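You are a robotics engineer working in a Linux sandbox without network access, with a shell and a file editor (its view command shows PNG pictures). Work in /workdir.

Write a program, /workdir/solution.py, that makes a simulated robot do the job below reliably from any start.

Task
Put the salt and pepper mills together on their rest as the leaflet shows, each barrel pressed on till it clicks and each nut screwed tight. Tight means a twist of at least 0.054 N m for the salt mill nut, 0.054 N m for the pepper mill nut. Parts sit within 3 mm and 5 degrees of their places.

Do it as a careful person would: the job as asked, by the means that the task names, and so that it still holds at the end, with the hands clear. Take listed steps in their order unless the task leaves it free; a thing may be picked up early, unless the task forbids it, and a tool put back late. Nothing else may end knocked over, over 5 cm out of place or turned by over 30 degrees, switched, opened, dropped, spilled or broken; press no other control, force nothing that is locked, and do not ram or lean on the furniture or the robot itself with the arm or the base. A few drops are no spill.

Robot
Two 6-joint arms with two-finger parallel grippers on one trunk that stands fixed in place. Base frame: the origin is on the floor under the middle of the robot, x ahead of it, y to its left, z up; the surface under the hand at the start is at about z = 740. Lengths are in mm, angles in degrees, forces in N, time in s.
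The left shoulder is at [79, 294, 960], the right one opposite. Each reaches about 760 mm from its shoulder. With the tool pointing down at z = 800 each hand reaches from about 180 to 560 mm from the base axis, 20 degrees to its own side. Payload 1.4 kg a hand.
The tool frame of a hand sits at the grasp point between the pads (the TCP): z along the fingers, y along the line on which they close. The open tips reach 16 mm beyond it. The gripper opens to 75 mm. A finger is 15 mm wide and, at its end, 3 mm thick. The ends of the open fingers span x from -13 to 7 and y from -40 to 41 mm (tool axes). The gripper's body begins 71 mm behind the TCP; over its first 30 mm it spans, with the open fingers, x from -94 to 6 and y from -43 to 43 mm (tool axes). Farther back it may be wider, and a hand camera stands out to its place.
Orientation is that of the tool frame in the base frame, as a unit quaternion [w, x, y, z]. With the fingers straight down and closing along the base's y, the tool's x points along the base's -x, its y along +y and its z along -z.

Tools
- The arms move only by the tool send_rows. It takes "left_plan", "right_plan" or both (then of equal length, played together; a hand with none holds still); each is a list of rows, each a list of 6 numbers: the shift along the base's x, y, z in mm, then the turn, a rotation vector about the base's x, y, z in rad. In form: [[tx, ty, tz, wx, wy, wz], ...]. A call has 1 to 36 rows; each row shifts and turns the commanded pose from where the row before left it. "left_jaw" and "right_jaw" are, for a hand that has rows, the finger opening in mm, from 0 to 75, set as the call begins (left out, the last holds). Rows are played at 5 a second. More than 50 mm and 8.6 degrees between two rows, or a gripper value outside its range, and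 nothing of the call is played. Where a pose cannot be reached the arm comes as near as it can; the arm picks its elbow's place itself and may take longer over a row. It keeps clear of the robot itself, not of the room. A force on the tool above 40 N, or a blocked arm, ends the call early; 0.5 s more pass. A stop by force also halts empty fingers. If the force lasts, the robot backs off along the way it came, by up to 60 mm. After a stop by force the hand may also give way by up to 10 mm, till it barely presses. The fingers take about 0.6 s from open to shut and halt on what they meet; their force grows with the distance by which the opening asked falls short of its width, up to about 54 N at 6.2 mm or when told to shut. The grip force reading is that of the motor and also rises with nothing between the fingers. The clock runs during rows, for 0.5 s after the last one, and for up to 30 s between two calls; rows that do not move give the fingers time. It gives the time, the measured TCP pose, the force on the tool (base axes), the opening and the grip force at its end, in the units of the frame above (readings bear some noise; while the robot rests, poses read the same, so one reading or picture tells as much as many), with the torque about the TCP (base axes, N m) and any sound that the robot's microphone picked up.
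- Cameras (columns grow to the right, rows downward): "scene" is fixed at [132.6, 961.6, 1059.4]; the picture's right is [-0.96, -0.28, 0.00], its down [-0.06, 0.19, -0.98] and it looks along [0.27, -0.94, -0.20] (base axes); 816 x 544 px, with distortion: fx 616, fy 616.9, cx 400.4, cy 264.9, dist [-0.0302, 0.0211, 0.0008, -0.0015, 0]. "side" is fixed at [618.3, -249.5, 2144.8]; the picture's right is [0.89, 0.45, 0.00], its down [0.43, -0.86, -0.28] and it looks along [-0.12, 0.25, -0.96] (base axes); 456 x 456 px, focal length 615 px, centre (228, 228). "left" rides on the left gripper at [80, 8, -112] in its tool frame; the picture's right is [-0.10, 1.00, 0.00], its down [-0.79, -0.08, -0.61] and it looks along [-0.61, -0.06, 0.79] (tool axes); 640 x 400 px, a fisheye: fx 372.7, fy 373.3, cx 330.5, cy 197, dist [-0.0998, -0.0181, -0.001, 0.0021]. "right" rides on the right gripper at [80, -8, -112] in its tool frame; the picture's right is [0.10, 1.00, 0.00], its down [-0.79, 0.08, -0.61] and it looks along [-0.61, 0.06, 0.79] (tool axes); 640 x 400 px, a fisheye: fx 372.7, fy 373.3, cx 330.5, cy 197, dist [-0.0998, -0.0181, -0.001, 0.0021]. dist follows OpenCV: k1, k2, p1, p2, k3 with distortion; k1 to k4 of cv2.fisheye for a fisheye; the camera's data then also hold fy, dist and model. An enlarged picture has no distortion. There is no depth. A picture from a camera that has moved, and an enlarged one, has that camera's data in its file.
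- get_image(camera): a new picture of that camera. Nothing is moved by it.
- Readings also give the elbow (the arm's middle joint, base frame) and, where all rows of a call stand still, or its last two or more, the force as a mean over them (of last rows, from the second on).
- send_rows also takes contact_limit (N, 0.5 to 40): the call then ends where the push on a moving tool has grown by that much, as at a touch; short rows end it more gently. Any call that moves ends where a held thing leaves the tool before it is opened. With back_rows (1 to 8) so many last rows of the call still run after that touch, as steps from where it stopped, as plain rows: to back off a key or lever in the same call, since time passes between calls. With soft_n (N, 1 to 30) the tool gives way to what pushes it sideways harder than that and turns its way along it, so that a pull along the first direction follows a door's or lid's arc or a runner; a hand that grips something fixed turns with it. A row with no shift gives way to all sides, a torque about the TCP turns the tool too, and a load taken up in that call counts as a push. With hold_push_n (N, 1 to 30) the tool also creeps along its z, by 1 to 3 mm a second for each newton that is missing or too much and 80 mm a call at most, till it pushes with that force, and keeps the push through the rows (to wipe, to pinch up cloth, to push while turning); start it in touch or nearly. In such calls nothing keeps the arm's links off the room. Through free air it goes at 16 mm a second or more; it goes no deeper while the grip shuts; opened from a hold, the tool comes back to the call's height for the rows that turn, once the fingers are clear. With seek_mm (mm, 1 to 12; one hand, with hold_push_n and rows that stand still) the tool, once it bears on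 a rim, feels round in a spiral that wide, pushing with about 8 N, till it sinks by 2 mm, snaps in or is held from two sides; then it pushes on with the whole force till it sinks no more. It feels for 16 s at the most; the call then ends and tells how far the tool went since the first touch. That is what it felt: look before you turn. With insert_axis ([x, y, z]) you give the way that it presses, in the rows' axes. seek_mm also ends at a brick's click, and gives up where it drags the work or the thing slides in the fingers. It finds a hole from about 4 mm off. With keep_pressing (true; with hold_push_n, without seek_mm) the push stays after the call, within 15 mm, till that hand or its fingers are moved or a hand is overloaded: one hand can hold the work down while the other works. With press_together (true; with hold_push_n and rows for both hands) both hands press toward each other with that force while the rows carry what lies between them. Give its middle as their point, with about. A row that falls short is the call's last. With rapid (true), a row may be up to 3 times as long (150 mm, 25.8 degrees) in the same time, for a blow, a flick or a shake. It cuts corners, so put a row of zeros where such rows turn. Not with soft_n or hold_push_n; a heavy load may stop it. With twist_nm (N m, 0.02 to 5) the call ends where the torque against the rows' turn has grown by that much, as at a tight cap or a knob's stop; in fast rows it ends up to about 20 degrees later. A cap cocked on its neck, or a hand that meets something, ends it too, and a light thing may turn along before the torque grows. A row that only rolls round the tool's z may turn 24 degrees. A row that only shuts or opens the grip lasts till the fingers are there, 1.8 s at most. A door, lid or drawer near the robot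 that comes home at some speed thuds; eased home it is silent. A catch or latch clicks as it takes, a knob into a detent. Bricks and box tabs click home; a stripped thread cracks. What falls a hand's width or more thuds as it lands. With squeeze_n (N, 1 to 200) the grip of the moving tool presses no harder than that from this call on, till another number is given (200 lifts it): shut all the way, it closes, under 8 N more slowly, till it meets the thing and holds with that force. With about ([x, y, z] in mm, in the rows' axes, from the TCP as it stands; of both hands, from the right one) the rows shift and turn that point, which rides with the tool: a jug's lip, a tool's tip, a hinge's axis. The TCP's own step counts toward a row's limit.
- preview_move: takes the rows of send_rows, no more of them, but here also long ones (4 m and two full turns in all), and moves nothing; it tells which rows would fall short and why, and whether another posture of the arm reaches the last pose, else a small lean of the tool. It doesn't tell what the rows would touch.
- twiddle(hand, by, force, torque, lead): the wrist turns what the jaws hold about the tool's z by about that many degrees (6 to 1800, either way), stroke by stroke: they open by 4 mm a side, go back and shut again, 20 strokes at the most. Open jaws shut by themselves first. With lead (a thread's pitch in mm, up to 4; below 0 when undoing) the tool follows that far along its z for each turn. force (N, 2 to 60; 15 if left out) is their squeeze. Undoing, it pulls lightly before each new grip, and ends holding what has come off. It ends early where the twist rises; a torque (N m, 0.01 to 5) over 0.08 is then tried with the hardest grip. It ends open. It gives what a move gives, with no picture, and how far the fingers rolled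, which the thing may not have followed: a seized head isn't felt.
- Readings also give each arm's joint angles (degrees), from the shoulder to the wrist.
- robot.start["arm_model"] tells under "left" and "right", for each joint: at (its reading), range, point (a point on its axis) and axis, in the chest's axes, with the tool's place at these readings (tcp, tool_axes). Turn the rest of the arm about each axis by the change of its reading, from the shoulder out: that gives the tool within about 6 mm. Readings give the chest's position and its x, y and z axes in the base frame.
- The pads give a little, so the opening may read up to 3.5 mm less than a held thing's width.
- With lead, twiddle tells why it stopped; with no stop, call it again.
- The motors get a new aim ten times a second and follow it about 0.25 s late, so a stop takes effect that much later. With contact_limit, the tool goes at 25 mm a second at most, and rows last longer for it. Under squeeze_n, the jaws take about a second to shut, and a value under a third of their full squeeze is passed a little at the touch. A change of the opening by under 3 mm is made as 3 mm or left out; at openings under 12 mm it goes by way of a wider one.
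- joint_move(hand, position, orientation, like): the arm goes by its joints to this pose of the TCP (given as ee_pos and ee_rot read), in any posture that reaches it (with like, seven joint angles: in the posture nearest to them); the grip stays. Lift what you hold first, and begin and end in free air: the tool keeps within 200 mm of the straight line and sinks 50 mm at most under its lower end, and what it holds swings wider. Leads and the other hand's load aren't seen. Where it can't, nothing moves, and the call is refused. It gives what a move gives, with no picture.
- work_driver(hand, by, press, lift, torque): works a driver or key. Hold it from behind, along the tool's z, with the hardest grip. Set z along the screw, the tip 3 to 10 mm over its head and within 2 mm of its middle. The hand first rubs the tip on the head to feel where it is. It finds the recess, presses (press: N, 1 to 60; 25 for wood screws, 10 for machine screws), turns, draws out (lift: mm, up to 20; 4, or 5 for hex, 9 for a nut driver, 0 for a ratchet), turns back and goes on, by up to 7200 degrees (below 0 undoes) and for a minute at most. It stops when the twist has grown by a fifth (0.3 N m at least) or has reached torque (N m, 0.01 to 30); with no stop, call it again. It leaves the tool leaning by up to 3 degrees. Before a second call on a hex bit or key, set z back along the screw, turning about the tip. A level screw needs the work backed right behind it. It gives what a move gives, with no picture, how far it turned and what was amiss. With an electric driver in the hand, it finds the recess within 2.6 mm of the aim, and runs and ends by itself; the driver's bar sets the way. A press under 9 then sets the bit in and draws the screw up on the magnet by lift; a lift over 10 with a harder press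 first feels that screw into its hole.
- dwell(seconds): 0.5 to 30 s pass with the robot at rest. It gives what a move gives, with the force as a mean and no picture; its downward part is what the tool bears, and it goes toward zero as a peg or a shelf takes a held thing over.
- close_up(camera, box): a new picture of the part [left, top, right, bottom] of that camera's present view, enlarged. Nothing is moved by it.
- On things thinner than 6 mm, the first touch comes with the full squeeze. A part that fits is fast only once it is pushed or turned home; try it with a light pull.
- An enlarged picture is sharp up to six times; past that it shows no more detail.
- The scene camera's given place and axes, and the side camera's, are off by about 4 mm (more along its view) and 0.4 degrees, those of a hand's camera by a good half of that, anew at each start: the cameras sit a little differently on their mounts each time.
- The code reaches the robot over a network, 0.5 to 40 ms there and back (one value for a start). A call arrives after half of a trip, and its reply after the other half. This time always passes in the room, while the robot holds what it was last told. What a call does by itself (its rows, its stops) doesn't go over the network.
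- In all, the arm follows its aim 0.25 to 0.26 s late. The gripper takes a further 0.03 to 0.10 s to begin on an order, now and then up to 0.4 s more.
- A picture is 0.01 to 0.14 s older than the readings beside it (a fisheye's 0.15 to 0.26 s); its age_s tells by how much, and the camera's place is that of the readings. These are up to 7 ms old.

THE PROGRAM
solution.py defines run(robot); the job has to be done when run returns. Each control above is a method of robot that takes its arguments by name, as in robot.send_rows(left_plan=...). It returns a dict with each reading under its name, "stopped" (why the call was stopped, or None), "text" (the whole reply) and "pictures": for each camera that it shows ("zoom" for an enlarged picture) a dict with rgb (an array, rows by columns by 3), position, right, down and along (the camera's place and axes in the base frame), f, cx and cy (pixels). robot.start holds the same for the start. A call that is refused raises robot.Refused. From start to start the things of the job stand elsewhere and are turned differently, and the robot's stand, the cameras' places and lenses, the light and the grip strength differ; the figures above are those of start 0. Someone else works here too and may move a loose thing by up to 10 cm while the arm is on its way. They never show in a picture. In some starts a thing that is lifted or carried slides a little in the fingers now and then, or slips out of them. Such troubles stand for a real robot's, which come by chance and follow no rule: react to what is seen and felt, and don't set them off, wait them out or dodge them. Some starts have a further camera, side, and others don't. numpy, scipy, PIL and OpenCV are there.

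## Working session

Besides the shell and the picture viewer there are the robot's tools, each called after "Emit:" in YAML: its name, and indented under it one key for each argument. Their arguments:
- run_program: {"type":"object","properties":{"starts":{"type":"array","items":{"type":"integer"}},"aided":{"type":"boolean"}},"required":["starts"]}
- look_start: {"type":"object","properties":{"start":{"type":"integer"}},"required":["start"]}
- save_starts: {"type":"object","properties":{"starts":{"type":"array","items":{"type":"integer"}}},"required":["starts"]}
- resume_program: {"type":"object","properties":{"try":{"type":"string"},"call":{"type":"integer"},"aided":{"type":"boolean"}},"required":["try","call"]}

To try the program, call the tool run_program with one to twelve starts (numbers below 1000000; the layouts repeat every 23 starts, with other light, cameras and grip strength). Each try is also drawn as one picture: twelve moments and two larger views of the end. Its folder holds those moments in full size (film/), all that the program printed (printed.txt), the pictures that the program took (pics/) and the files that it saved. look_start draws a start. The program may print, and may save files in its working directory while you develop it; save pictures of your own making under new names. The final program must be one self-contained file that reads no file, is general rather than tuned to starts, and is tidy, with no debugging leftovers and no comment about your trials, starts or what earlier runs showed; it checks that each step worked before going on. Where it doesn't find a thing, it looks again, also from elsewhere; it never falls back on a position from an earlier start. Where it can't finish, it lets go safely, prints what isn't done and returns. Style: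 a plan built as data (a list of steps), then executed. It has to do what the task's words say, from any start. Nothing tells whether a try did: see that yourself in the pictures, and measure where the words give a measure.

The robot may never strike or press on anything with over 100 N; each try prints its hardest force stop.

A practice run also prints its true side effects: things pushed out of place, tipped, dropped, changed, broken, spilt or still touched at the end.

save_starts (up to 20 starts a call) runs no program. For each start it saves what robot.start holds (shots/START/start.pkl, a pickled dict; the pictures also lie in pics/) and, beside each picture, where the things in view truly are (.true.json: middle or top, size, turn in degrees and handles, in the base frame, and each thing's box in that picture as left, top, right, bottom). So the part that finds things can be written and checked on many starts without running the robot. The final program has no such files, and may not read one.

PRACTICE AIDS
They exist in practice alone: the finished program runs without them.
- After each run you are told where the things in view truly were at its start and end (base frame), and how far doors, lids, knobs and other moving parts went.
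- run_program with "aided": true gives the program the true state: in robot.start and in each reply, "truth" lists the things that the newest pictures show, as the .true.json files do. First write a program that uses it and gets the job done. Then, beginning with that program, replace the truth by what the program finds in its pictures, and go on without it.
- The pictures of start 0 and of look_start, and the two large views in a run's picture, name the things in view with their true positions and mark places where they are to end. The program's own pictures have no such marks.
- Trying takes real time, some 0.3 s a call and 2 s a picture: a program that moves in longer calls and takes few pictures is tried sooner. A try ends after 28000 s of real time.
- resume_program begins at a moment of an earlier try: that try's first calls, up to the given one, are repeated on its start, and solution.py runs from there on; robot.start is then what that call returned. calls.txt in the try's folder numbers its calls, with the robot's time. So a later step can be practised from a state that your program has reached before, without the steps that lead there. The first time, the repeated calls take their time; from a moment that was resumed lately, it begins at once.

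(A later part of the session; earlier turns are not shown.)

```bash
cd /workdir && cat m/g_planner.py
```

```text
from f_scene import *


# ---------------------------------------------------------------- choosing grasps, places and paths

# Grasps by the lean of the hand and its bearing. The last leans hold the part with the very tips, to reach farther.
USUAL_LEANS, FAR_LEANS = np.r_[-150:151:6, 45:64:6], np.r_[45:61:1.5]
PITCHES, BEARINGS = np.meshgrid(np.r_[USUAL_LEANS, FAR_LEANS] * DEG, np.arange(36) * 10 * DEG, indexing='ij')
SHALLOW = np.repeat([0, 3.5], [len(USUAL_LEANS), len(FAR_LEANS)])[:, None]
GRASPS = tool_turn(BEARINGS, PITCHES) @ shift(*-GRIP_POINT) @ shift(z=-SHALLOW)
TURNS = spin(2, BEARINGS[0])
BODY_HULLS = [PALM_HULL, Hull(box_corners((-75, -30, -190), (-13, 30, -101))), Hull(box_corners((-20, -14, -136), (72, 14, -114)))]
CAMERA_CORNERS = box_corners((-13, -13, -23), (13, 13, 2))
LINK_BALLS = ((2, (0, 0, 0), 45), (2, (-60, 0, 60), 34), (2, (-60, 0, 130), 32), (2, (-60, 0, 190), 30),
              (3, (0, 0, 0), 38), (3, (-55, 0, 74), 40), (3, (0, 0, 74), 38))
SHELF_FRONT, SHELF_TOP, UPPER_ARM_RADIUS = 174, 900, 54
DETOUR = 7.0
WISHED_STOPS = ((330, 0), (450, 0), (560, 0), (330, 200), (330, -200), (470, 230), (470, -230))
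BEARINGS_LYING = (-90, -45, 0, 45, 90)
BARREL_GRIP, SIDE_GRIP, BACK_OFF = 79, 12, 55

# A place for a part: its pose, the motions that the hand also makes there, the things that the fingers
# may come close to, and what the rest of the way costs for each of the TURNS of the part.
Place = namedtuple('Place', 'pose motions beside onward')


def grasps(kind):
    """The poses of a hand that holds the part, in the part's axes."""
    return shift(z=np.where(np.abs(PITCHES) < 91 * DEG, *PARTS[kind].grips)) @ GRASPS


def origin_of(part):
    return Place(part.keyed_pose, [shift(z=HOVER)], [part.parent] if part.parent else [], None)


def short_of(value, wanted, scale):
    return (np.maximum(wanted - value, 0) / scale) ** 2


def cheapest(turned_costs, place):
    return (turned_costs + place.onward[:, None, None, None]).min(0)


def skins(things):
    return np.concatenate([np.empty((0, 3))] + [carry(thing.pose, thing.shape.skin) for thing in things])


def link_balls(arm, q):
    frames = links(arm.side, q)
    return [(carry(arm.hand.stand() @ frames[k], np.array([centre], float)), radius) for k, centre, radius in LINK_BALLS]


def hand_corners(arm, opening):
    """The corners of the fingers, and those of the rest of the hand."""
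    finger = np.concatenate([hull.corners for hull in FINGER_HULLS]) + [0, opening / 2, 0]
    body = [hull.corners for hull in BODY_HULLS] + [carry(arm.camera.local, CAMERA_CORNERS)]
    return np.r_[finger, finger * [1, -1, 1]], np.concatenate(body)


def wires(hulls, step):
    """Points on the lines between the corners of each hull, one for each cell of this size."""
    lines = [polyline(ends, step / 3).points for corners in hulls for ends in itertools.combinations(corners, 2)]
    points = np.concatenate([*hulls, *lines])
    return points[np.unique(np.round(points / step), axis=0, return_index=True)[1]]


FINGER_WIRES = wires([hull.corners * [1, sign, 1] + [0, 30 * sign, 0] for hull in FINGER_HULLS for sign in (1, -1)], 14)
BODY_WIRES = wires([hull.corners + 10 * np.sign(hull.corners - hull.corners.mean(0)) for hull in BODY_HULLS], 20)
BALL = unit(np.delete(grid(*[[-1, 0, 1]] * 3), 13, axis=0))


def gaps(arm, T, q, opening, points, off_fingers=True):
    """For each pose, the least distance from the arm to the points; off_fingers marks those that count for the fingers."""
    local = carry(inverse(T), points)
    near = ((local - [-10, 0, -85]) ** 2).sum(-1) < 150 ** 2
    X = local[near]
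    beside = np.c_[X[:, 0], np.abs(X[:, 1]) - opening / 2, X[:, 2]]
    to_fingers = np.where(np.broadcast_to(off_fingers, near.shape)[near], np.minimum(*(hull.distance(beside) for hull in FINGER_HULLS)), 99)
    to_body = [hull.distance(X) for hull in BODY_HULLS + [Hull(carry(arm.camera.local, CAMERA_CORNERS))]]
    gap = np.full(near.shape, 50.0)
    gap[near] = np.min([to_fingers] + to_body, axis=0)
    gap, high = gap.min(1, initial=50), points[points[:, 2] > TABLE + 45]
    for centres, radius in link_balls(arm, q):
        gap = np.minimum(gap, cdist(centres[:, 0], high).min(1, initial=999) - radius)
    return gap


def own_gaps(arm, q, corners):
    """For each set of joint angles, the least distance from the hand's corners to the trunk's shelf and to the upper arm."""
    frames = links(arm.side, q)
    x, _, z = np.moveaxis(carry(frames[-1], corners), -1, 0)
    from_shoulder = carry(inverse(frames[1]) @ frames[-1], corners)
    to_arm = np.linalg.norm(from_shoulder - np.clip(from_shoulder, 0, UPPER_ARM * UP), axis=-1) - UPPER_ARM_RADIUS
    return np.minimum(np.maximum(x - SHELF_FRONT, z - SHELF_TOP), to_arm).min(1)


class Planner:
    def __init__(self, scene, arms):
        self.scene, self.arms = scene, arms
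        self.floor, self.span = 920.0, (-450.0, 450.0)
        self.strangers = np.empty((0, 3))
        self.latest, self.shunned, self.ignored = [], [], []

    def shun_latest(self):
        """Makes postures like that of the latest route's end dearer, since they led to trouble."""
        self.shunned += self.latest

    def take_stock(self):
        """Opens the space over the table once all parts are found, and notes what else stands there."""
        known, busy = skins(self.scene.things), self.scene.busy
        busy[cdist(TABLE_CELLS[:, :2], known[:, :2]).min(1) < 28] = 0
        cells = TABLE_CELLS[np.isfinite(busy) & (busy > BARE) & (TABLE_CELLS[:, :2] % 20 == 0).all(1)]
        self.strangers = np.concatenate([cells + height * UP for height in (20, 60)])
        self.floor, self.span = TABLE, (min(-450, known[:, 1].min() - 70), max(450, known[:, 1].max() + 70))

    def obstacles(self, arm, now=False):
        """The things, and points on the other arm: where it is now, or else where it will be."""
        other, points = arm.other, []
        for T in [other.hand.pose] if now else other.stations:
            points += [carry(T, np.r_[FINGER_WIRES, BODY_WIRES, carry(other.camera.local, CAMERA_CORNERS)])]
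            points += [centre + radius * BALL for centre, radius in link_balls(other, other.hand.readings_for(T)[0])]
        return [thing for thing in self.scene.things if thing not in [arm.held, *self.ignored]], np.concatenate(points)

    def clearance(self, arm, T, q, opening, beside=(), absent=(), now=False):
        """For each pose, the least distance to any thing, the table, the robot or the limits of the free space."""
        things, other_arm = self.obstacles(arm, now)
        far = np.r_[skins(thing for thing in things if thing not in [*beside, *absent]), other_arm]
        points = np.r_[far, skins(thing for thing in things if thing in beside and thing not in absent)]
        gap = gaps(arm, T, q, opening, points, np.arange(len(points)) < len(far))
        fingers, body = hand_corners(arm, opening)
        _, y, z = np.moveaxis(np.concatenate([carry(T, fingers) + 7 * UP, carry(T, body)], 1), -1, 0)
        limits = np.min([z - self.floor, y - self.span[0], self.span[1] - y], axis=(0, 2))
        return np.min([gap, limits, own_gaps(arm, q, np.r_[fingers, body])], axis=0)

    def room(self, arm, T, opening, absent=()):
        return self.clearance(arm, T[None], arm.hand.readings_for(T[None])[0], opening, absent=absent)[0]

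    def roomiest(self, arm, T, width, absent=()):
        """The opening that keeps the fingers farthest both from a part of this width and from all else."""
        openings = np.minimum(width + np.array([14, 22, 30]), 75)
        return min(openings, key=lambda opening: np.exp((width - opening) / 8) + np.exp(-self.room(arm, T, opening, absent) / 4))

    def strain(self, arm, T, opening, beside=(), absent=(), sight=None):
        """A cost for each pose of the hand, infinite where it cannot go; sight is a point that it should see."""
        q, room = arm.hand.readings_for(T)
        cost = np.full(len(T), np.inf)
        able = np.flatnonzero((room > 2 * DEG) & (carry(T, np.concatenate(hand_corners(arm, opening)))[..., 2].min(1) > self.floor - 5))
        if not len(able):
            return cost
        gap = self.clearance(arm, T[able], q[able], opening, beside, absent)
        able, gap = able[gap > 1.5], gap[gap > 1.5]
        T, q = T[able], q[able]
        cost[able] = short_of(room[able], 12 * DEG, 5 * DEG) + short_of(gap, 16, 4.5) + (q[:, 5] / 2.2) ** 2 + (q[:, 4] - np.pi / 2) ** 2
        cost[able] += 2 * (gaps(arm, T, q, opening, self.strangers, False) < 8)
        for posture in (posture for other, posture in self.shunned if other is arm):
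            cost[able] += 4 * np.exp(-((q - posture) ** 2).sum(1) / (28 * DEG) ** 2)
        if sight is not None:
            things, other_arm = self.obstacles(arm)
            points = np.r_[skins(thing for thing in things if thing not in [*beside, *absent]), other_arm]
            eyes = (T @ arm.camera.local)[:, :3, 3]
            for part in (0.2, 0.4, 0.55, 0.7, 0.82):
                cost[able] += 1.4 * (cdist(eyes + part * (sight - eyes), points).min(1, initial=99) < 15)
        return cost

    def strain_at(self, arm, part, place, T):
        """The cost of each pose of a hand that takes the part from the place or brings it there."""
        opening = min(75, PARTS[part.kind].width + 14)
        cost = self.strain(arm, T, opening, [part, *place.beside], [part], carry(place.pose, part.shape.centre[None])[0])
        for motion in place.motions:
            able = np.isfinite(cost)
            cost[able] = np.maximum(cost[able], self.strain(arm, motion @ T[able], opening, [part, *place.beside], [part]))
        return cost + ((np.arccos(np.clip(-T[:, 2, 2], -1, 1)) - 20 * DEG) / (35 * DEG)) ** 2

    def grasp_costs(self, part, place):
        """The cost of each grasp by each arm, with the part at the place."""
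        T = (place.pose @ grasps(part.kind)).reshape(-1, 4, 4)
        costs = np.full((2, len(T)), np.inf)
        sound = np.isfinite(self.grasp_faults(part)).ravel()
        costs[:, sound] = [self.strain_at(arm, part, place, T[sound]) for arm in self.arms]
        return costs.reshape(2, *PITCHES.shape)

    @staticmethod
    def grasp_faults(part):
        """The cost of each grasp as such: the part has to stay off the palm and in sight, and its lugs or corners off the pads."""
        held = inverse(grasps(part.kind)[:, 0])
        gap = np.min([hull.distance(carry(held, part.shape.skin)).min(1) for hull in BODY_HULLS], axis=0)
        bottom = held[:, :3, 3] - camera_mount('left')[:3, 3]
        cost = np.where(gap > 5, short_of(np.arctan2(-bottom[:, 0], bottom[:, 2]), 14 * DEG, 4 * DEG), np.inf)[:, None] + 2 * SHALLOW + 0 * BEARINGS
        if part.kind == 'ring':
            aside = np.abs(wrap(BEARINGS, np.pi))
            cost = cost + np.where(aside < 45 * DEG, (aside / (35 * DEG)) ** 2, 2 * DETOUR)
        return cost + (part.kind == 'shaft') * (wrap(BEARINGS, np.pi / 2) / (17 * DEG)) ** 2

    def free_places(self, part, poses=None):
        """Places on the bare table where the part can be set down on its way: in these poses, or else upright or lying."""
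        others = skins(thing for thing in self.scene.things if thing is not part)
        taken, shape, places = cKDTree(np.r_[others, TABLE_CELLS[self.scene.busy > BARE]][:, :2]), part.shape, []
        if poses is None:
            lying_down = part.kind in ('shaft', 'barrel') or tilt(part.pose) > 25 * DEG
            poses = [spin(2, bearing * DEG) @ T for T in shape.restings if lying_down and abs(T[2, 2]) < 0.2 for bearing in BEARINGS_LYING]
            poses += shape.restings[:part.kind != 'shaft']
        for T in poses:
            spine = carry(T, np.linspace(0, shape.height, 5)[:, None] * UP)
            room = taken.query((TABLE_CELLS[:, None] + spine)[..., :2])[0].min(1) - shape.radius
            for wish in WISHED_STOPS if room.max() > 16 else []:
                merit = np.where(room > 16, 1.5 * np.minimum(room, 55) - np.linalg.norm(TABLE_CELLS[:, :2] - wish, axis=1), -np.inf)
                places.append(Place(shift(*TABLE_CELLS[merit.argmax()]) @ T, [shift(z=HOVER)], [], np.zeros(len(TURNS))))
        return places

    def turned_costs(self, part, place):
        """The cost of each grasp by each arm, for each of the TURNS of the part at the place."""
        costs = self.grasp_costs(part, place).astype(np.float32)
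        return np.stack([np.roll(costs, -k, axis=-1) for k in range(len(TURNS))])

    def detours(self, part, goal):
        """The stops where the part may be taken anew, and for each grasp what the way on from it then costs."""
        faults, stops = self.grasp_faults(part), self.free_places(part)
        onward, tables = cheapest(self.turned_costs(part, goal), goal), [self.turned_costs(part, stop) for stop in stops]
        for _ in range(3):
            stops = [stop._replace(onward=(costs + faults + onward).min((1, 2, 3)) + DETOUR) for stop, costs in zip(stops, tables)]
            onward = np.min([onward] + [cheapest(costs, stop) for stop, costs in zip(stops, tables)], axis=0)
        return stops, onward

    def plan(self, part, origin, goal=None):
        """The arm and the grasp, if there are any, for the next leg of the part's way to the goal, or else to any free place."""
        first = self.grasp_costs(part, origin) + self.grasp_faults(part)
        ends = [goal] if goal else self.free_places(part)
        total = first + np.min([cheapest(self.turned_costs(part, end), end) for end in ends], axis=0, initial=np.inf)
        if goal and total.min() > DETOUR + 5:
            total = first + self.detours(part, goal)[1]
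        if not np.isfinite(total.min()):
            return None, None
        which, *grasp = np.unravel_index(total.argmin(), total.shape)
        note('plan', part, self.arms[which], grasp, first[which][tuple(grasp)], total.min())
        return self.arms[which], grasps(part.kind)[tuple(grasp)]

    def blockers(self, part, origin, goal, loose):
        """Those of the loose things that are in the way of the grasp that would be best without them, the worst first."""
        self.ignored = loose
        arm, grasp = self.plan(part, origin, goal)
        self.ignored = []
        if arm is None:
            return []
        T = shift(z=np.array([0, HOVER])) @ origin.pose @ grasp
        gap = {thing: gaps(arm, T, arm.hand.readings_for(T)[0], PARTS[part.kind].width + 14, skins([thing])).min() for thing in loose}
        return sorted((thing for thing in loose if gap[thing] < 5), key=gap.get)

    def best_turn(self, arm, place):
        """The least cost of going on by way of the place with the part as it sits in the hand, and its pose there."""
        part = arm.held
        poses = place.pose @ TURNS @ spin(2, -part.key)
        costs, able = place.onward.astype(float), np.isfinite(place.onward)
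        if able.any():
            costs[able] += self.strain_at(arm, part, place, poses[able] @ inverse(part.local))
        return costs.min(), place, poses[costs.argmin()]

    def choose_place(self, arm, goal):
        """Where the held part goes next, to the goal or to a stop, and its pose there."""
        options = [self.best_turn(arm, goal)]
        if options[0][0] > DETOUR + 5:
            options += [self.best_turn(arm, stop) for stop in self.detours(arm.held, goal)[0]]
        cost, place, T = min(options, key=lambda option: option[0])
        note('place', cost, place is goal, T[:3, 3])
        if not np.isfinite(cost):
            raise Trouble(f'the {arm.held.kind} cannot be brought anywhere as it is held')
        return place, T

    def presser(self, barrel, upright, beside):
        """The arm and the grasp, by the barrel's top, that give way least when they push it down.

        The pads hold it upright only along the line on which they close, so that should be the way it leans.
        """
        options = shift(z=BARREL_GRIP) @ tool_turn(*grid(BEARINGS[0], np.arange(-6, 55, 6) * DEG).T)
        unheld = np.cross((upright @ options)[:, :3, 1], barrel.pose[:3, 2])[:, 2]
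        best = (np.inf, None, None)
        for arm in self.arms:
            places = (upright, barrel.pose, shift(z=HOVER) @ barrel.pose)
            costs = np.max([self.strain(arm, T @ options, 75, beside, sight=barrel.centre) for T in places], axis=0)
            for k in np.flatnonzero(np.isfinite(costs)):
                give = (rises(arm.side, arm.hand.readings_for(upright @ options[k])[0], GRIP_POINT) ** 2 / STIFFNESS).sum()
                best = min(best, (costs[k] + 3 * give + (unheld[k] / (2 * DEG)) ** 2, arm, options[k]), key=lambda option: option[0])
        if best[1] is None:
            raise Trouble('no hand reaches the top of the barrel')
        return best[1:]

    def stroke(self, arm, nut, beside, longest):
        """The merit, the first pose and the angle of the longest easy stroke in which the arm turns the nut clockwise."""
        place = Place(shift(*nut.pose[:3, 3]), [shift(z=25)], beside, None)
        usable = np.isfinite(self.grasp_faults(nut)[:, 0]) & (np.abs(PITCHES[:, 0] - 15 * DEG) < 40 * DEG) & (SHALLOW[:, 0] == 0)
        T = place.pose @ grasps('nut')[usable]
        costs = self.strain_at(arm, nut, place, T.reshape(-1, 4, 4)).reshape(T.shape[:2]) + self.grasp_faults(nut)[usable]
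        steps = np.arange(round(longest / (10 * DEG)) + 1)
        merits = (steps[:, None, None] - 2 * np.maximum.accumulate([np.roll(costs, k, axis=-1) for k in steps]))[3:]
        count, *grasp = np.unravel_index(merits.argmax(), merits.shape)
        return merits.max(), T[tuple(grasp)], (count + 3) * 10 * DEG

    def side_grips(self, arm, head, beside):
        """The easiest poses, with their costs, in which the arm holds the head from the side."""
        yaws, pitches = np.meshgrid(BEARINGS[0, ::2], np.arange(60, 103, 6) * DEG, indexing='ij')
        T = shift(*head.pose[:3, 3] + SIDE_GRIP * UP) @ tool_turn(yaws, pitches) @ shift(*-GRIP_POINT)
        costs = np.maximum(*(self.strain(arm, T.reshape(-1, 4, 4) @ shift(z=-back), 75, beside) for back in (0, BACK_OFF)))
        costs = costs.reshape(yaws.shape) + ((pitches - 92 * DEG) / (18 * DEG)) ** 2
        return [(costs[k].min(), T[k, costs[k].argmin()]) for k in np.argsort(costs.min(1))[:6]]

    def side_views(self, arm, nut, _):
        """Poses, with their costs, from which the arm sees the nut from the side."""
        bearing = np.arctan2(*(nut.centre - shoulder(arm.side))[1::-1])
        return [self.vantage(arm, nut.pose[:3, 3], 310, bearing + aside * DEG, 50 * DEG) for aside in (-35, 0, 35)]

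    def two_hands(self, stations, part, nut, beside, longest):
        """The arm that helps, with its pose, and the arm that turns the nut, with its first pose and its stroke.

        stations gives the poses in which an arm can help at the part.
        """
        options = []
        for helper, turner in (self.arms, self.arms[::-1]):
            for cost, station in stations(helper, part, beside):
                if np.isfinite(cost):
                    with helper.stationed([station]):
                        merit, T, angle = self.stroke(turner, nut, beside, longest)
                    options.append((merit - 2 * cost, helper, station, turner, T, angle))
        merit, *choice = max(options, key=lambda option: option[0], default=[-np.inf])
        if not np.isfinite(merit):
            raise Hopeless('the hands cannot work at the nut together')
        note('stroke', choice, merit)
        return choice

    def vantage(self, arm, point, distance, yaw, pitch, across=None):
        """The cost and the pose of a hand whose camera sees the point from about this distance and direction.

        With across, another camera's line of sight, it looks across that line rather than along the yaw.
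        """
        options = grid(np.arange(-125, 126, 12.5) * DEG, np.arange(-18, 55, 8) * DEG, distance + np.array([0, 50, 110, 180]))
        ahead = arm.camera.local[:3, 3] + options[:, 2:] * [-np.sin(23 * DEG), 0, np.cos(23 * DEG)]
        T = shift(*point) @ tool_turn(options[:, 0], options[:, 1]) @ shift(*-ahead.T)
        cost = (((options - [yaw, pitch, distance]) / [25 * DEG if across is None else np.pi, 15 * DEG, 70]) ** 2).sum(1)
        if across is not None:
            cost += (unit(point - (T @ arm.camera.local)[:, :3, 3]) @ unit(across) / 0.35) ** 2
        cost += self.strain(arm, T, 75, sight=point)
        able = np.isfinite(cost)
        if able.any():
            cost[able] += short_of(self.clearance(arm, T[able], arm.hand.readings_for(T[able])[0], 75), 30 if across is None else 48, 8)
        return cost.min(), T[cost.argmin()]

    @staticmethod
    def way_up(arm, T, level, back):
        """Joint angles that draw the hand back along its fingers and raise it to the level, drawing in and leaning no more than it must."""
        q, room = arm.hand.readings_for(T @ shift(z=-back))
        T, corners = (T @ shift(z=-back), [q]) if back and room > 0 else (T, [])
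        inward = unit((shoulder(arm.side) - T[:3, 3]) * [1, 1, 0])
        options = grid(np.arange(-40, 241, 20.0), np.arange(0, 51, 10) * DEG)
        options = options[np.argsort(np.abs(options[:, 0]) + 150 * options[:, 1])]
        poses = shift(*(T[:3, 3] + options[:, :1] * inward).T)
        poses[:, :3, :3] = Rotation.from_rotvec(options[:, 1:] * np.cross(UP, inward)).as_matrix() @ T[:3, :3]
        for rise in np.linspace(0, level - T[2, 3], max(0, int((level - T[2, 3]) / 45) + 2))[1:] if level > T[2, 3] else []:
            q, room = arm.hand.readings_for(shift(z=rise) @ poses)
            corners.append(q[(room > 4 * DEG).argmax()])
        return corners

    def route(self, arm, goal, opening):
        """Joint angles along a path to the goal that keeps well clear of everything, and the pace that is safe at each."""
        options, self.latest = [], [(arm, arm.hand.readings_for(goal)[0])]
        things, other_arm = self.obstacles(arm, now=True)
        for level, back in [(830, 0), (890, 0), *itertools.product((0, 945, 1000, 1055), (0, 30, 100))]:
            corners = [*self.way_up(arm, arm.hand.pose, level, back), *self.way_up(arm, goal, level, back)[::-1], arm.joints(goal)]
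            along, angles_at = joint_path(arm.side, np.array([arm.hand.q, *corners]))
            marks = crowded_ends(along[-1], int(along[-1] / 9) + 12)
            q = angles_at(marks)
            first, last = arm.hand.bend(q[0]), arm.hand.bend(q[-1])
            T = arm.hand.stand() @ forward(arm.side, q + first + np.outer(marks / marks[-1], last - first))
            gap = self.clearance(arm, T, q, opening, now=True)
            if arm.held:
                held, shape = T @ arm.held.local, arm.held.shape
                gap = np.minimum(gap, shape.distance(carry(inverse(held), np.r_[skins(things), other_arm])).min(1))
                gap = np.minimum(gap, carry(held, shape.skin)[..., 2].min(1) - TABLE)
            if gap.min() > min(3, gap[0] - 2.5, gap[-1] - 2.5):
                straying = 3 + 0.03 * np.minimum(np.minimum(marks, marks[::-1]), 150)
                risk = sum(60 * zone.max() for zone in np.array_split(np.exp(-gap / straying), 5))
                crossing = (gaps(arm, T, q, opening, self.strangers) < 20).mean()
                options.append((along[-1] / 350 + risk + 8 * crossing, q[1:], np.clip(0.7 * gap, 5, 32)))
        if not options:
            raise NoPath(f'no free path is found for the {arm.side} arm')
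        return min(options, key=lambda option: option[0])[1:]
```

```bash
cd /workdir && sed -n 1,400p m/h_job.py
```

```text
from g_planner import *


# ---------------------------------------------------------------- the work

SURVEY = [(x, y, pitch) for y, order in ((120, 1), (370, -1))
          for x, pitch in ((280, -10), (390, 2), (470, 15), (500, 28))[::order]]
MIDDLE, LOOK_ABOVE = (450, 0), 22
LAG, TOUCH = 3.5, 3.0
ON_FLATS = 6.6
FIRST_STROKE, NUT_JAW, OVER_NUT = 90 * DEG, 42, 22
TIGHT, SURE_TWIST = 54, 130
ATTEMPTS = 14


def first_stroke(centre):
    """The motions of the hand in the stroke that starts a nut on its thread."""
    return swung(centre, -FIRST_STROKE * np.array([1, 2, 3]) / 3)


class Mill:
    def __init__(self, name, x):
        self.name, self.recess = name, shift(x, 9.5, 13)
        self.parts, self.presses = {}, 0
        self.clicked = self.latched = self.snug = self.tight = False


class Job:
    def __init__(self, robot):
        belief, self.troubles = Belief(), (Trouble, robot.Refused, np.linalg.LinAlgError)
        self.arms = [Arm(robot, belief, side) for side in ('right', 'left')]
        self.arms[0].other, self.arms[1].other = self.arms[::-1]
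        self.scene = Scene(belief, self.arms)
        self.planner = Planner(self.scene, self.arms)
        self.mills = {'salt': Mill('salt', -50), 'pepper': Mill('pepper', 50)}
        self.calibrated = self.looked_over = False

    @property
    def rest(self):
        return next(thing for thing in self.scene.things + self.scene.lost if thing.kind == 'rest')

    # -- getting about

    def travel(self, arm, T, jaw=None):
        """Goes to the pose once the other arm is out of the way."""
        if not arm.other.parked and not arm.other.held:
            try:
                self.park(arm.other)
            except NoPath:
                self.park(arm)
                self.park(arm.other)
        self.go(arm, T, jaw)

    def go(self, arm, T, jaw=None):
        """Goes to the pose. The fingers are set as it leaves or, if they have no room there, as it arrives."""
        jaw = None if jaw == arm.jaw else jaw
        late = jaw is not None and min(self.planner.room(arm, arm.hand.pose, opening) for opening in (jaw, arm.opening)) < 10
        corners, paces = self.planner.route(arm, T, arm.opening if late or jaw is None else jaw)
        arm.drop_trim()
        arm.move(corners, paces, 0 if late else 2, jaw=None if late else jaw)
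        if late:
            arm.hold(3, jaw=jaw)
        arm.rebase(0.5)

    def park(self, arm):
        self.go(arm, parking(arm.side))
        arm.parked = True

    # -- finding the things

    def sees(self, arm, thing):
        """Looks at a thing, and farther round if it is not just where it is believed to be."""
        if self.scene.look([arm], thing) != [GONE]:
            return True
        around = np.concatenate([thing.corners + 25 * step for step in np.r_[np.eye(3), -np.eye(3)]])
        return self.scene.look([arm], thing, frame=around, doubt=3) == [THERE]

    def see(self, arm, thing):
        """Looks at a thing that has to be there. If it is gone, it or what it stands in is lost."""
        if self.sees(arm, thing):
            return
        if thing is not arm.held:
            carried_off = isinstance(thing.parent, Thing) and thing.parent.kind == 'holder' and not self.sees(arm, thing.parent)
            self.lose(thing.parent if carried_off else thing)
        raise Trouble(f'the {thing.kind} is not where it should be')

    def lose(self, thing):
        self.unseat(thing)
        self.scene.lose(thing)

    def survey(self, order):
        """Takes the hands over the table in this order of their poses, and gives the arm at each."""
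        views = []
        for arm, (x, y, pitch) in itertools.product(self.arms, SURVEY):
            back, lean = grid([0, 15, 30], [0, 4, 8, 12]).T
            poses = shift(x - back, -y * SIDES[arm.side], 970) @ tool_turn(0, (pitch + lean) * DEG)
            views.append((arm, poses[arm.reaches(poses).argmax()]))
        for arm, T in sorted(views, key=lambda view: order(*view)):
            self.travel(arm, T)
            yield arm

    def visit(self, point, distance, aside=0.0):
        """Takes the hand that sees the point best to its view, this far aside of straight on, and gives that arm."""
        options = []
        for arm in self.arms:
            bearing = np.arctan2(*(point - shoulder(arm.side))[1::-1])
            cost, T = self.planner.vantage(arm, point, distance, bearing + aside, 15 * DEG)
            options.append((cost + arm.parked, arm, T))
        cost, arm, T = min(options, key=lambda option: option[0])
        if not np.isfinite(cost):
            raise NoPath('no hand gets a view of the place')
        self.travel(arm, T, 75)
        return arm

    def tour(self, place):
        """Visits views of the table that begin with the place and then spread from it, and gives the arm at each."""
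        place = np.r_[place[:2], TABLE]
        spots = sorted(grid([300, 480, 660], np.arange(-440, 441, 220), [TABLE]), key=lambda spot: np.linalg.norm(spot - place))
        for point, aside in [(place, 0), (place, 50), *((spot, aside) for aside in (0, -45) for spot in spots)]:
            with suppress(NoPath):
                yield self.visit(point, 350, aside * DEG * np.sign(point[1] + 1))

    def seek(self, thing):
        """Finds a lost thing again: in the mill over which it was lost, or else on the table."""
        last = thing.centre
        for mill in self.mills.values():
            if thing.kind in PARTS and thing.kind not in mill.parts and self.on_mill(mill, last):
                self.scene.add(thing.kind, None, thing.pose, thing.doubt, thing.doubt)
                self.seat(mill, thing)
                with suppress(NoPath):
                    if self.sees(self.visit(thing.centre, 200), thing) and max(thing.supports, default=0) > 0.5:
                        return
                self.lose(thing)
        restings = [(thing.kind, resting) for resting in thing.shape.restings]
        for count, arm in enumerate(self.tour(last)):
            self.scene.scan(arm, restings, 0.42 if count > 16 else 0.45 if thing.kind == 'nut' else 0.55)
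            if thing not in self.scene.lost:
                thing.doubt = thing.doubt + thing.shape.round * spread(3, 3, 3, 4, 4, 0)
                return
        raise Hopeless(f'the {thing.kind} cannot be found again')

    def has_rest(self):
        return bool(self.scene.of_kind('rest'))

    def find_rest(self):
        for arm in self.arms:
            self.go(arm, shift(300, -300 * SIDES[arm.side], 980) @ tool_turn(0, 0), 75)
            self.scene.see_fingers(arm)
        for arm in itertools.chain(self.survey(lambda _, T: (abs(T[1, 3]), abs(T[0, 3] - 380) // 60)), self.tour(MIDDLE)):
            self.scene.scan(arm, [('rest', np.eye(4))], 0.6)
            if self.has_rest():
                return
        raise Hopeless('the rest is not found')

    def calibrate(self):
        """Each hand looks at the rest from three sides, which shows how its arm truly stands."""
        for arm in sorted(self.arms, key=lambda arm: arm.parked):
            bearing = np.arctan2(*(self.rest.centre - shoulder(arm.side))[1::-1])
            for yaw, pitch in ((-35, 20), (0, 0), (35, 20)):
                self.travel(arm, self.planner.vantage(arm, self.rest.centre, 330, bearing + yaw * DEG, pitch * DEG)[1])
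                self.see(arm, self.rest)
            self.scene.see_fingers(arm)
        self.calibrated = True

    def missing(self):
        """The kinds of which too few are known beyond doubt."""
        return [kind for kind, count in COUNTS.items()
                if sum(max(thing.supports, default=0) > (kind != 'shaft') * 0.55 for thing in self.scene.of_kind(kind)) < count]

    def find_parts(self):
        for arm in self.survey(lambda arm, _: arm.parked):
            self.scene.scan(arm, USUAL_RESTINGS)
        for arm in self.tour(MIDDLE) if self.missing() else []:
            self.scene.scan(arm, [(kind, resting) for kind in self.missing() for resting in SHAPES[kind].restings])
            if not self.missing():
                break
        note('things', self)
        for kind, count in COUNTS.items():
            found = sorted(self.scene.of_kind(kind), key=lambda thing: -np.mean(thing.supports or [0]))
            if len(found) < count:
                raise Hopeless(f'a {kind} is not found')
            self.scene.decoys += found[count:]
        self.scene.things = [thing for thing in self.scene.things if thing not in self.scene.decoys]
        self.planner.take_stock()
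        self.scene.sorting = False

    def choose_part(self, mill, kind):
        """The part of this kind that belongs to the mill: the paler one is the salt mill's."""
        pair = sorted(self.scene.of_kind(kind), key=lambda thing: thing.tone)
        free = [thing for thing in pair if all(thing is not other.parts.get(kind) for other in self.mills.values())]
        return mill.parts.get(kind) or free[-1 if mill.name == 'salt' else 0]

    # -- taking and setting down

    def come_down_on(self, arm, part, grasp):
        """Puts the open fingers round the part; False if that has to be planned anew."""
        planned = part.keyed_pose @ grasp
        width = max(PARTS[part.kind].width, 52 * (part.kind == 'barrel'))
        self.travel(arm, shift(z=HOVER) @ planned, self.planner.roomiest(arm, planned, width, [part]))
        self.see(arm, part)
        turn = heading(inverse(part.pose) @ planned @ inverse(grasp))
        if part.kind in ('ring', 'shaft'):
            turn += wrap(part.key - turn, part.shape.key_period)
        grasp = spin(2, turn) @ grasp
        change = step_between(planned, part.pose @ grasp)
        if np.linalg.norm(change[:3]) > 6 or np.linalg.norm(change[3:]) > 10 * DEG:
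            return False
        arm.glide(shift(z=14) @ part.pose @ grasp)
        arm.rebase()
        self.see(arm, part)
        arm.glide(shift(z=3) @ part.pose @ grasp, 6)
        arm.rebase()
        arm.play([arm.joints(part.pose @ grasp)])
        arm.settle(part.pose @ grasp)
        return True

    def grip(self, arm, part):
        """Takes the part; False if the fingers have met the corners of a standing shaft, and have to come anew."""
        arm.shut(32)
        note('grip', arm, part)
        if not arm.has(part):
            self.lose(part)
            raise Trouble(f'the {part.kind} is not between the fingers')
        if part.kind == 'shaft' and arm.opening < ON_FLATS:
            part.feel_key(arm.hand.pose[:3, 1])
        elif part.kind == 'shaft' and tilt(part.pose) < 25 * DEG and not part.key_felt:
            part.feel_key((spin(2, np.pi / 4) @ arm.hand.pose)[:3, 1])
            self.let_go(arm)
            return False
        self.unseat(part)
        part.hang_on(arm.hand)
        at_pads = inverse(part.local) @ shift(*GRIP_POINT)
        part.loosen(turned(at_pads, spread(0.5, 3, 0.3, 2, 0.7, 0.7)))
        for along in (-8, 8):
            part.confine(arm.hand, (at_pads[2, 3] + along) * UP, 1, 0, 0.15)
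        part.doubt = turned(at_pads, spread(2.5, 0.3, 2.5, 1, 5, 1)) + spread(0, 0, 14 * (part.kind == 'shaft'), 0, 0, 0)
        arm.held = part
        return True

    def lift(self, arm):
        """Raises the held part straight up, till it is clear of what it stood in or on."""
        part = arm.held
        own, others = skins([part]), skins(thing for thing in self.scene.things if thing is not part)
        under = others[cdist(others[:, :2], np.r_[own, [part.centre]][:, :2]).min(1) < 10]
        clear = max(under[:, 2].max(initial=0) + 14, TABLE + 28)
        for _ in range(5):
            rise = clear - skins([part])[:, 2].min()
            if rise < 2:
                return
            T = shift(z=rise + 3) @ arm.hand.pose
            if arm.reaches(T):
                arm.glide(T, 8)
            else:
                arm.move(self.planner.way_up(arm, arm.hand.pose, T[2, 3], 0), 8)
            arm.rebase()
        raise Trouble(f'the {part.kind} does not come up')

    def let_go(self, arm):
        arm.relax()
        arm.open(self.planner.roomiest(arm, arm.hand.pose, arm.opening))
        arm.held = None

    @staticmethod
    def back_off(arm, height):
        """Raises the open hand by the height, or by as much of it as it reaches."""
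        poses = shift(z=height * np.array([1, 0.7, 0.4])) @ arm.hand.pose
        for T in poses[arm.reaches(poses)][:1]:
            arm.glide(T, 10)

    def lower(self, arm, pose_at, entry, bottom):
        """Lowers the held part, steering it until it is at the entry; True if it meets something above the bottom.

        pose_at(height) is the part's way. It is counted in heights above the place where the part belongs.
        Where the part stays behind, the hand pushes rather than asks for more, since a soft arm would stray sideways.
        """
        part, pauses, push = arm.held, 0, 0.0
        height = asked = self.height(part, pose_at)
        while height > bottom:
            off = np.linalg.norm((part.pose[:3, 3] - pose_at(height)[:3, 3])[:2])
            far = entry - height > 16 and asked - max(bottom, 0) > 20 and not push
            if push:
                asked = height - LAG
            elif height > entry + 0.5 and off > np.interp(height - entry, (4, 10, 12), (1.1, 2.5, 99)) and pauses < 6:
                pauses += 1
            else:
                asked = max(bottom, 0) + 10 if far else min(asked, height + 1) - (2.5 if height < entry + 9 else 5)
            if far:
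                arm.glide(pose_at(asked) @ inverse(part.local), contact_limit=9)
            else:
                arm.play([arm.joints(pose_at(asked) @ inverse(part.local), push, part.local[:3, 3])])
            before, height = height, self.height(part, pose_at)
            note('lower', arm, asked, pose_at(asked) @ inverse(part.local), push)
            if push >= TOUCH and before - height < 1:
                return True
            if height - asked > LAG - bool(push) and before - height < 1:
                push += 1
            else:
                if (height > entry + 0.5 or far) and not push:
                    arm.rebase(0.6, arm.joints(pose_at(height) @ inverse(part.local)))
                push = 0.0
        return False

    @staticmethod
    def height(part, pose_at):
        return part.pose[2, 3] - pose_at(0)[2, 3]

    def wiggle(self, arm, pose_at, twist):
        """Rubs the held part round on what it has met, turning it to and fro; True if it sinks."""
        part = arm.held
        start = self.height(part, pose_at)
        for size in (0.4, 0.7, 1):
            turns = np.linspace(0, 4 * np.pi, 17)[1:]
            path = [shift(*(5.5 * size * np.array([np.cos(a), np.sin(a)]))) @ pose_at(start - 2) @ spin(2, size * twist * np.sin(a / 2))
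                    for a in turns]
            arm.play([arm.joints(T @ inverse(part.local), 1.5, part.local[:3, 3]) for T in [*path, pose_at(start - 2)]])
            note('wiggle', arm, start, self.height(part, pose_at))
            if self.height(part, pose_at) < max(start - 2, PARTS[part.kind].slides):
                return True
        return False

    def set_down(self, arm, T):
        part = arm.held
        self.travel(arm, shift(z=HOVER) @ T @ inverse(part.local))
        self.sees(arm, part)
        arm.glide(shift(z=12) @ T @ inverse(part.local))
        arm.rebase()
        self.lower(arm, lambda height: shift(z=height) @ T, 5, -1)
        self.let_go(arm)
        T = self.scene.laid(part.kind, part.pose)
        part.reset(None, T, lying(part.shape, T, 2, 2))
        part.doubt = lying(part.shape, T, 8, 6)
        if tilt(T) > 0.1:
            part.forget_key()
        self.back_off(arm, HOVER)
        self.see(arm, part)

    def put_aside(self, arm):
        """Sets the held part down at the free place that is easiest to reach; if need be, just as it is held."""
        part = arm.held
        self.lift(arm)
        as_held = shift(*-part.centre[:2], -skins([part])[:, 2].min()) @ part.keyed_pose
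        for poses in (None, [as_held]):
            options = [self.planner.best_turn(arm, stop) for stop in self.planner.free_places(part, poses)]
            cost, *choice = min(options, key=lambda option: option[0], default=[np.inf])
            if np.isfinite(cost):
                return self.set_down(arm, choice[1])
        raise Trouble(f'no place is found to set the {part.kind} down')

    def empty_hands(self, but=None):
        for arm in self.arms:
            if arm.held not in (None, but):
                self.put_aside(arm)

    # -- building the mills

    def seat_pose(self, mill, kind):
        """Where the part belongs, turned as its key asks."""
        guide = {'ring': 'foot', 'head': 'shaft'}.get(kind)
        T = self.rest.pose @ mill.recess @ shift(z=PARTS[kind].seat)
        return shift(*T[:3, 3]) @ spin(2, heading(mill.parts[guide].keyed_pose) if guide else 0.0)

    def on_mill(self, mill, point):
        return np.linalg.norm((point - self.seat_pose(mill, 'foot')[:3, 3])[:2]) < 40

    def standing(self, mill):
        return [self.rest, *mill.parts.values()]

    @staticmethod
    def approach(kind):
        """The height above its seat at which the part is brought over the mill."""
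        return LOOK_ABOVE + {'foot': RECESS, 'shaft': SHAPES['foot'].height}.get(kind, SHAFT_TIP) - PARTS[kind].seat

    def goal(self, mill, kind):
        handling, T = PARTS[kind], self.seat_pose(mill, kind)
        onward = np.zeros(len(TURNS))
        motions = shift(z=np.array([0.5, 1]) * (self.approach(kind) + 10 - handling.slides))
        if kind in ('ring', 'head'):
            onward[np.abs(wrap(BEARINGS[0], SHAPES[kind].key_period)) > 0.01] = np.inf
        if kind == 'foot':
            out = min((T[:3, 3] - shoulder(side) for side in SIDES), key=np.linalg.norm)
            onward = (wrap(BEARINGS[0] - np.arctan2(out[1], out[0]), np.pi) / (40 * DEG)) ** 2
        if kind == 'nut':
            motions = [motions[-1], *first_stroke(T[:3, 3])]
        return Place(shift(z=handling.slides) @ T, motions, self.standing(mill), onward)

    def on_axis(self, mill, part, guide, turn, height):
        """The upright pose of the part at a height above its seat, on the axis of the guide."""
        seat = self.seat_pose(mill, part.kind)
        axis = self.rest.pose @ mill.recess if guide == 'rest' else mill.parts[guide].pose
        place = axis[:3, 3] + axis[:3, 2] * (seat[2, 3] + height - axis[2, 3]) / axis[2, 2]
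        if part.kind in ('ring', 'head'):
            turn += wrap(heading(seat) - part.key - turn, part.shape.key_period)
        return shift(*place) @ spin(2, turn)

    def watchers(self, arm, drop):
        """Brings the idle hand, if it can, to where it sees the held part from the side and leaves it room to go down and turn."""
        idle, point = arm.other, arm.held.pose[:3, 3] - 10 * UP
        bearing = np.arctan2(*(point - shoulder(idle.side))[1::-1])
        way = shift(z=-drop * np.array([0, 0.5, 1])) @ arm.hand.pose
        with arm.stationed([*way, *(first_stroke(point) @ way[-1] if arm.held.kind == 'nut' else [])]):
```

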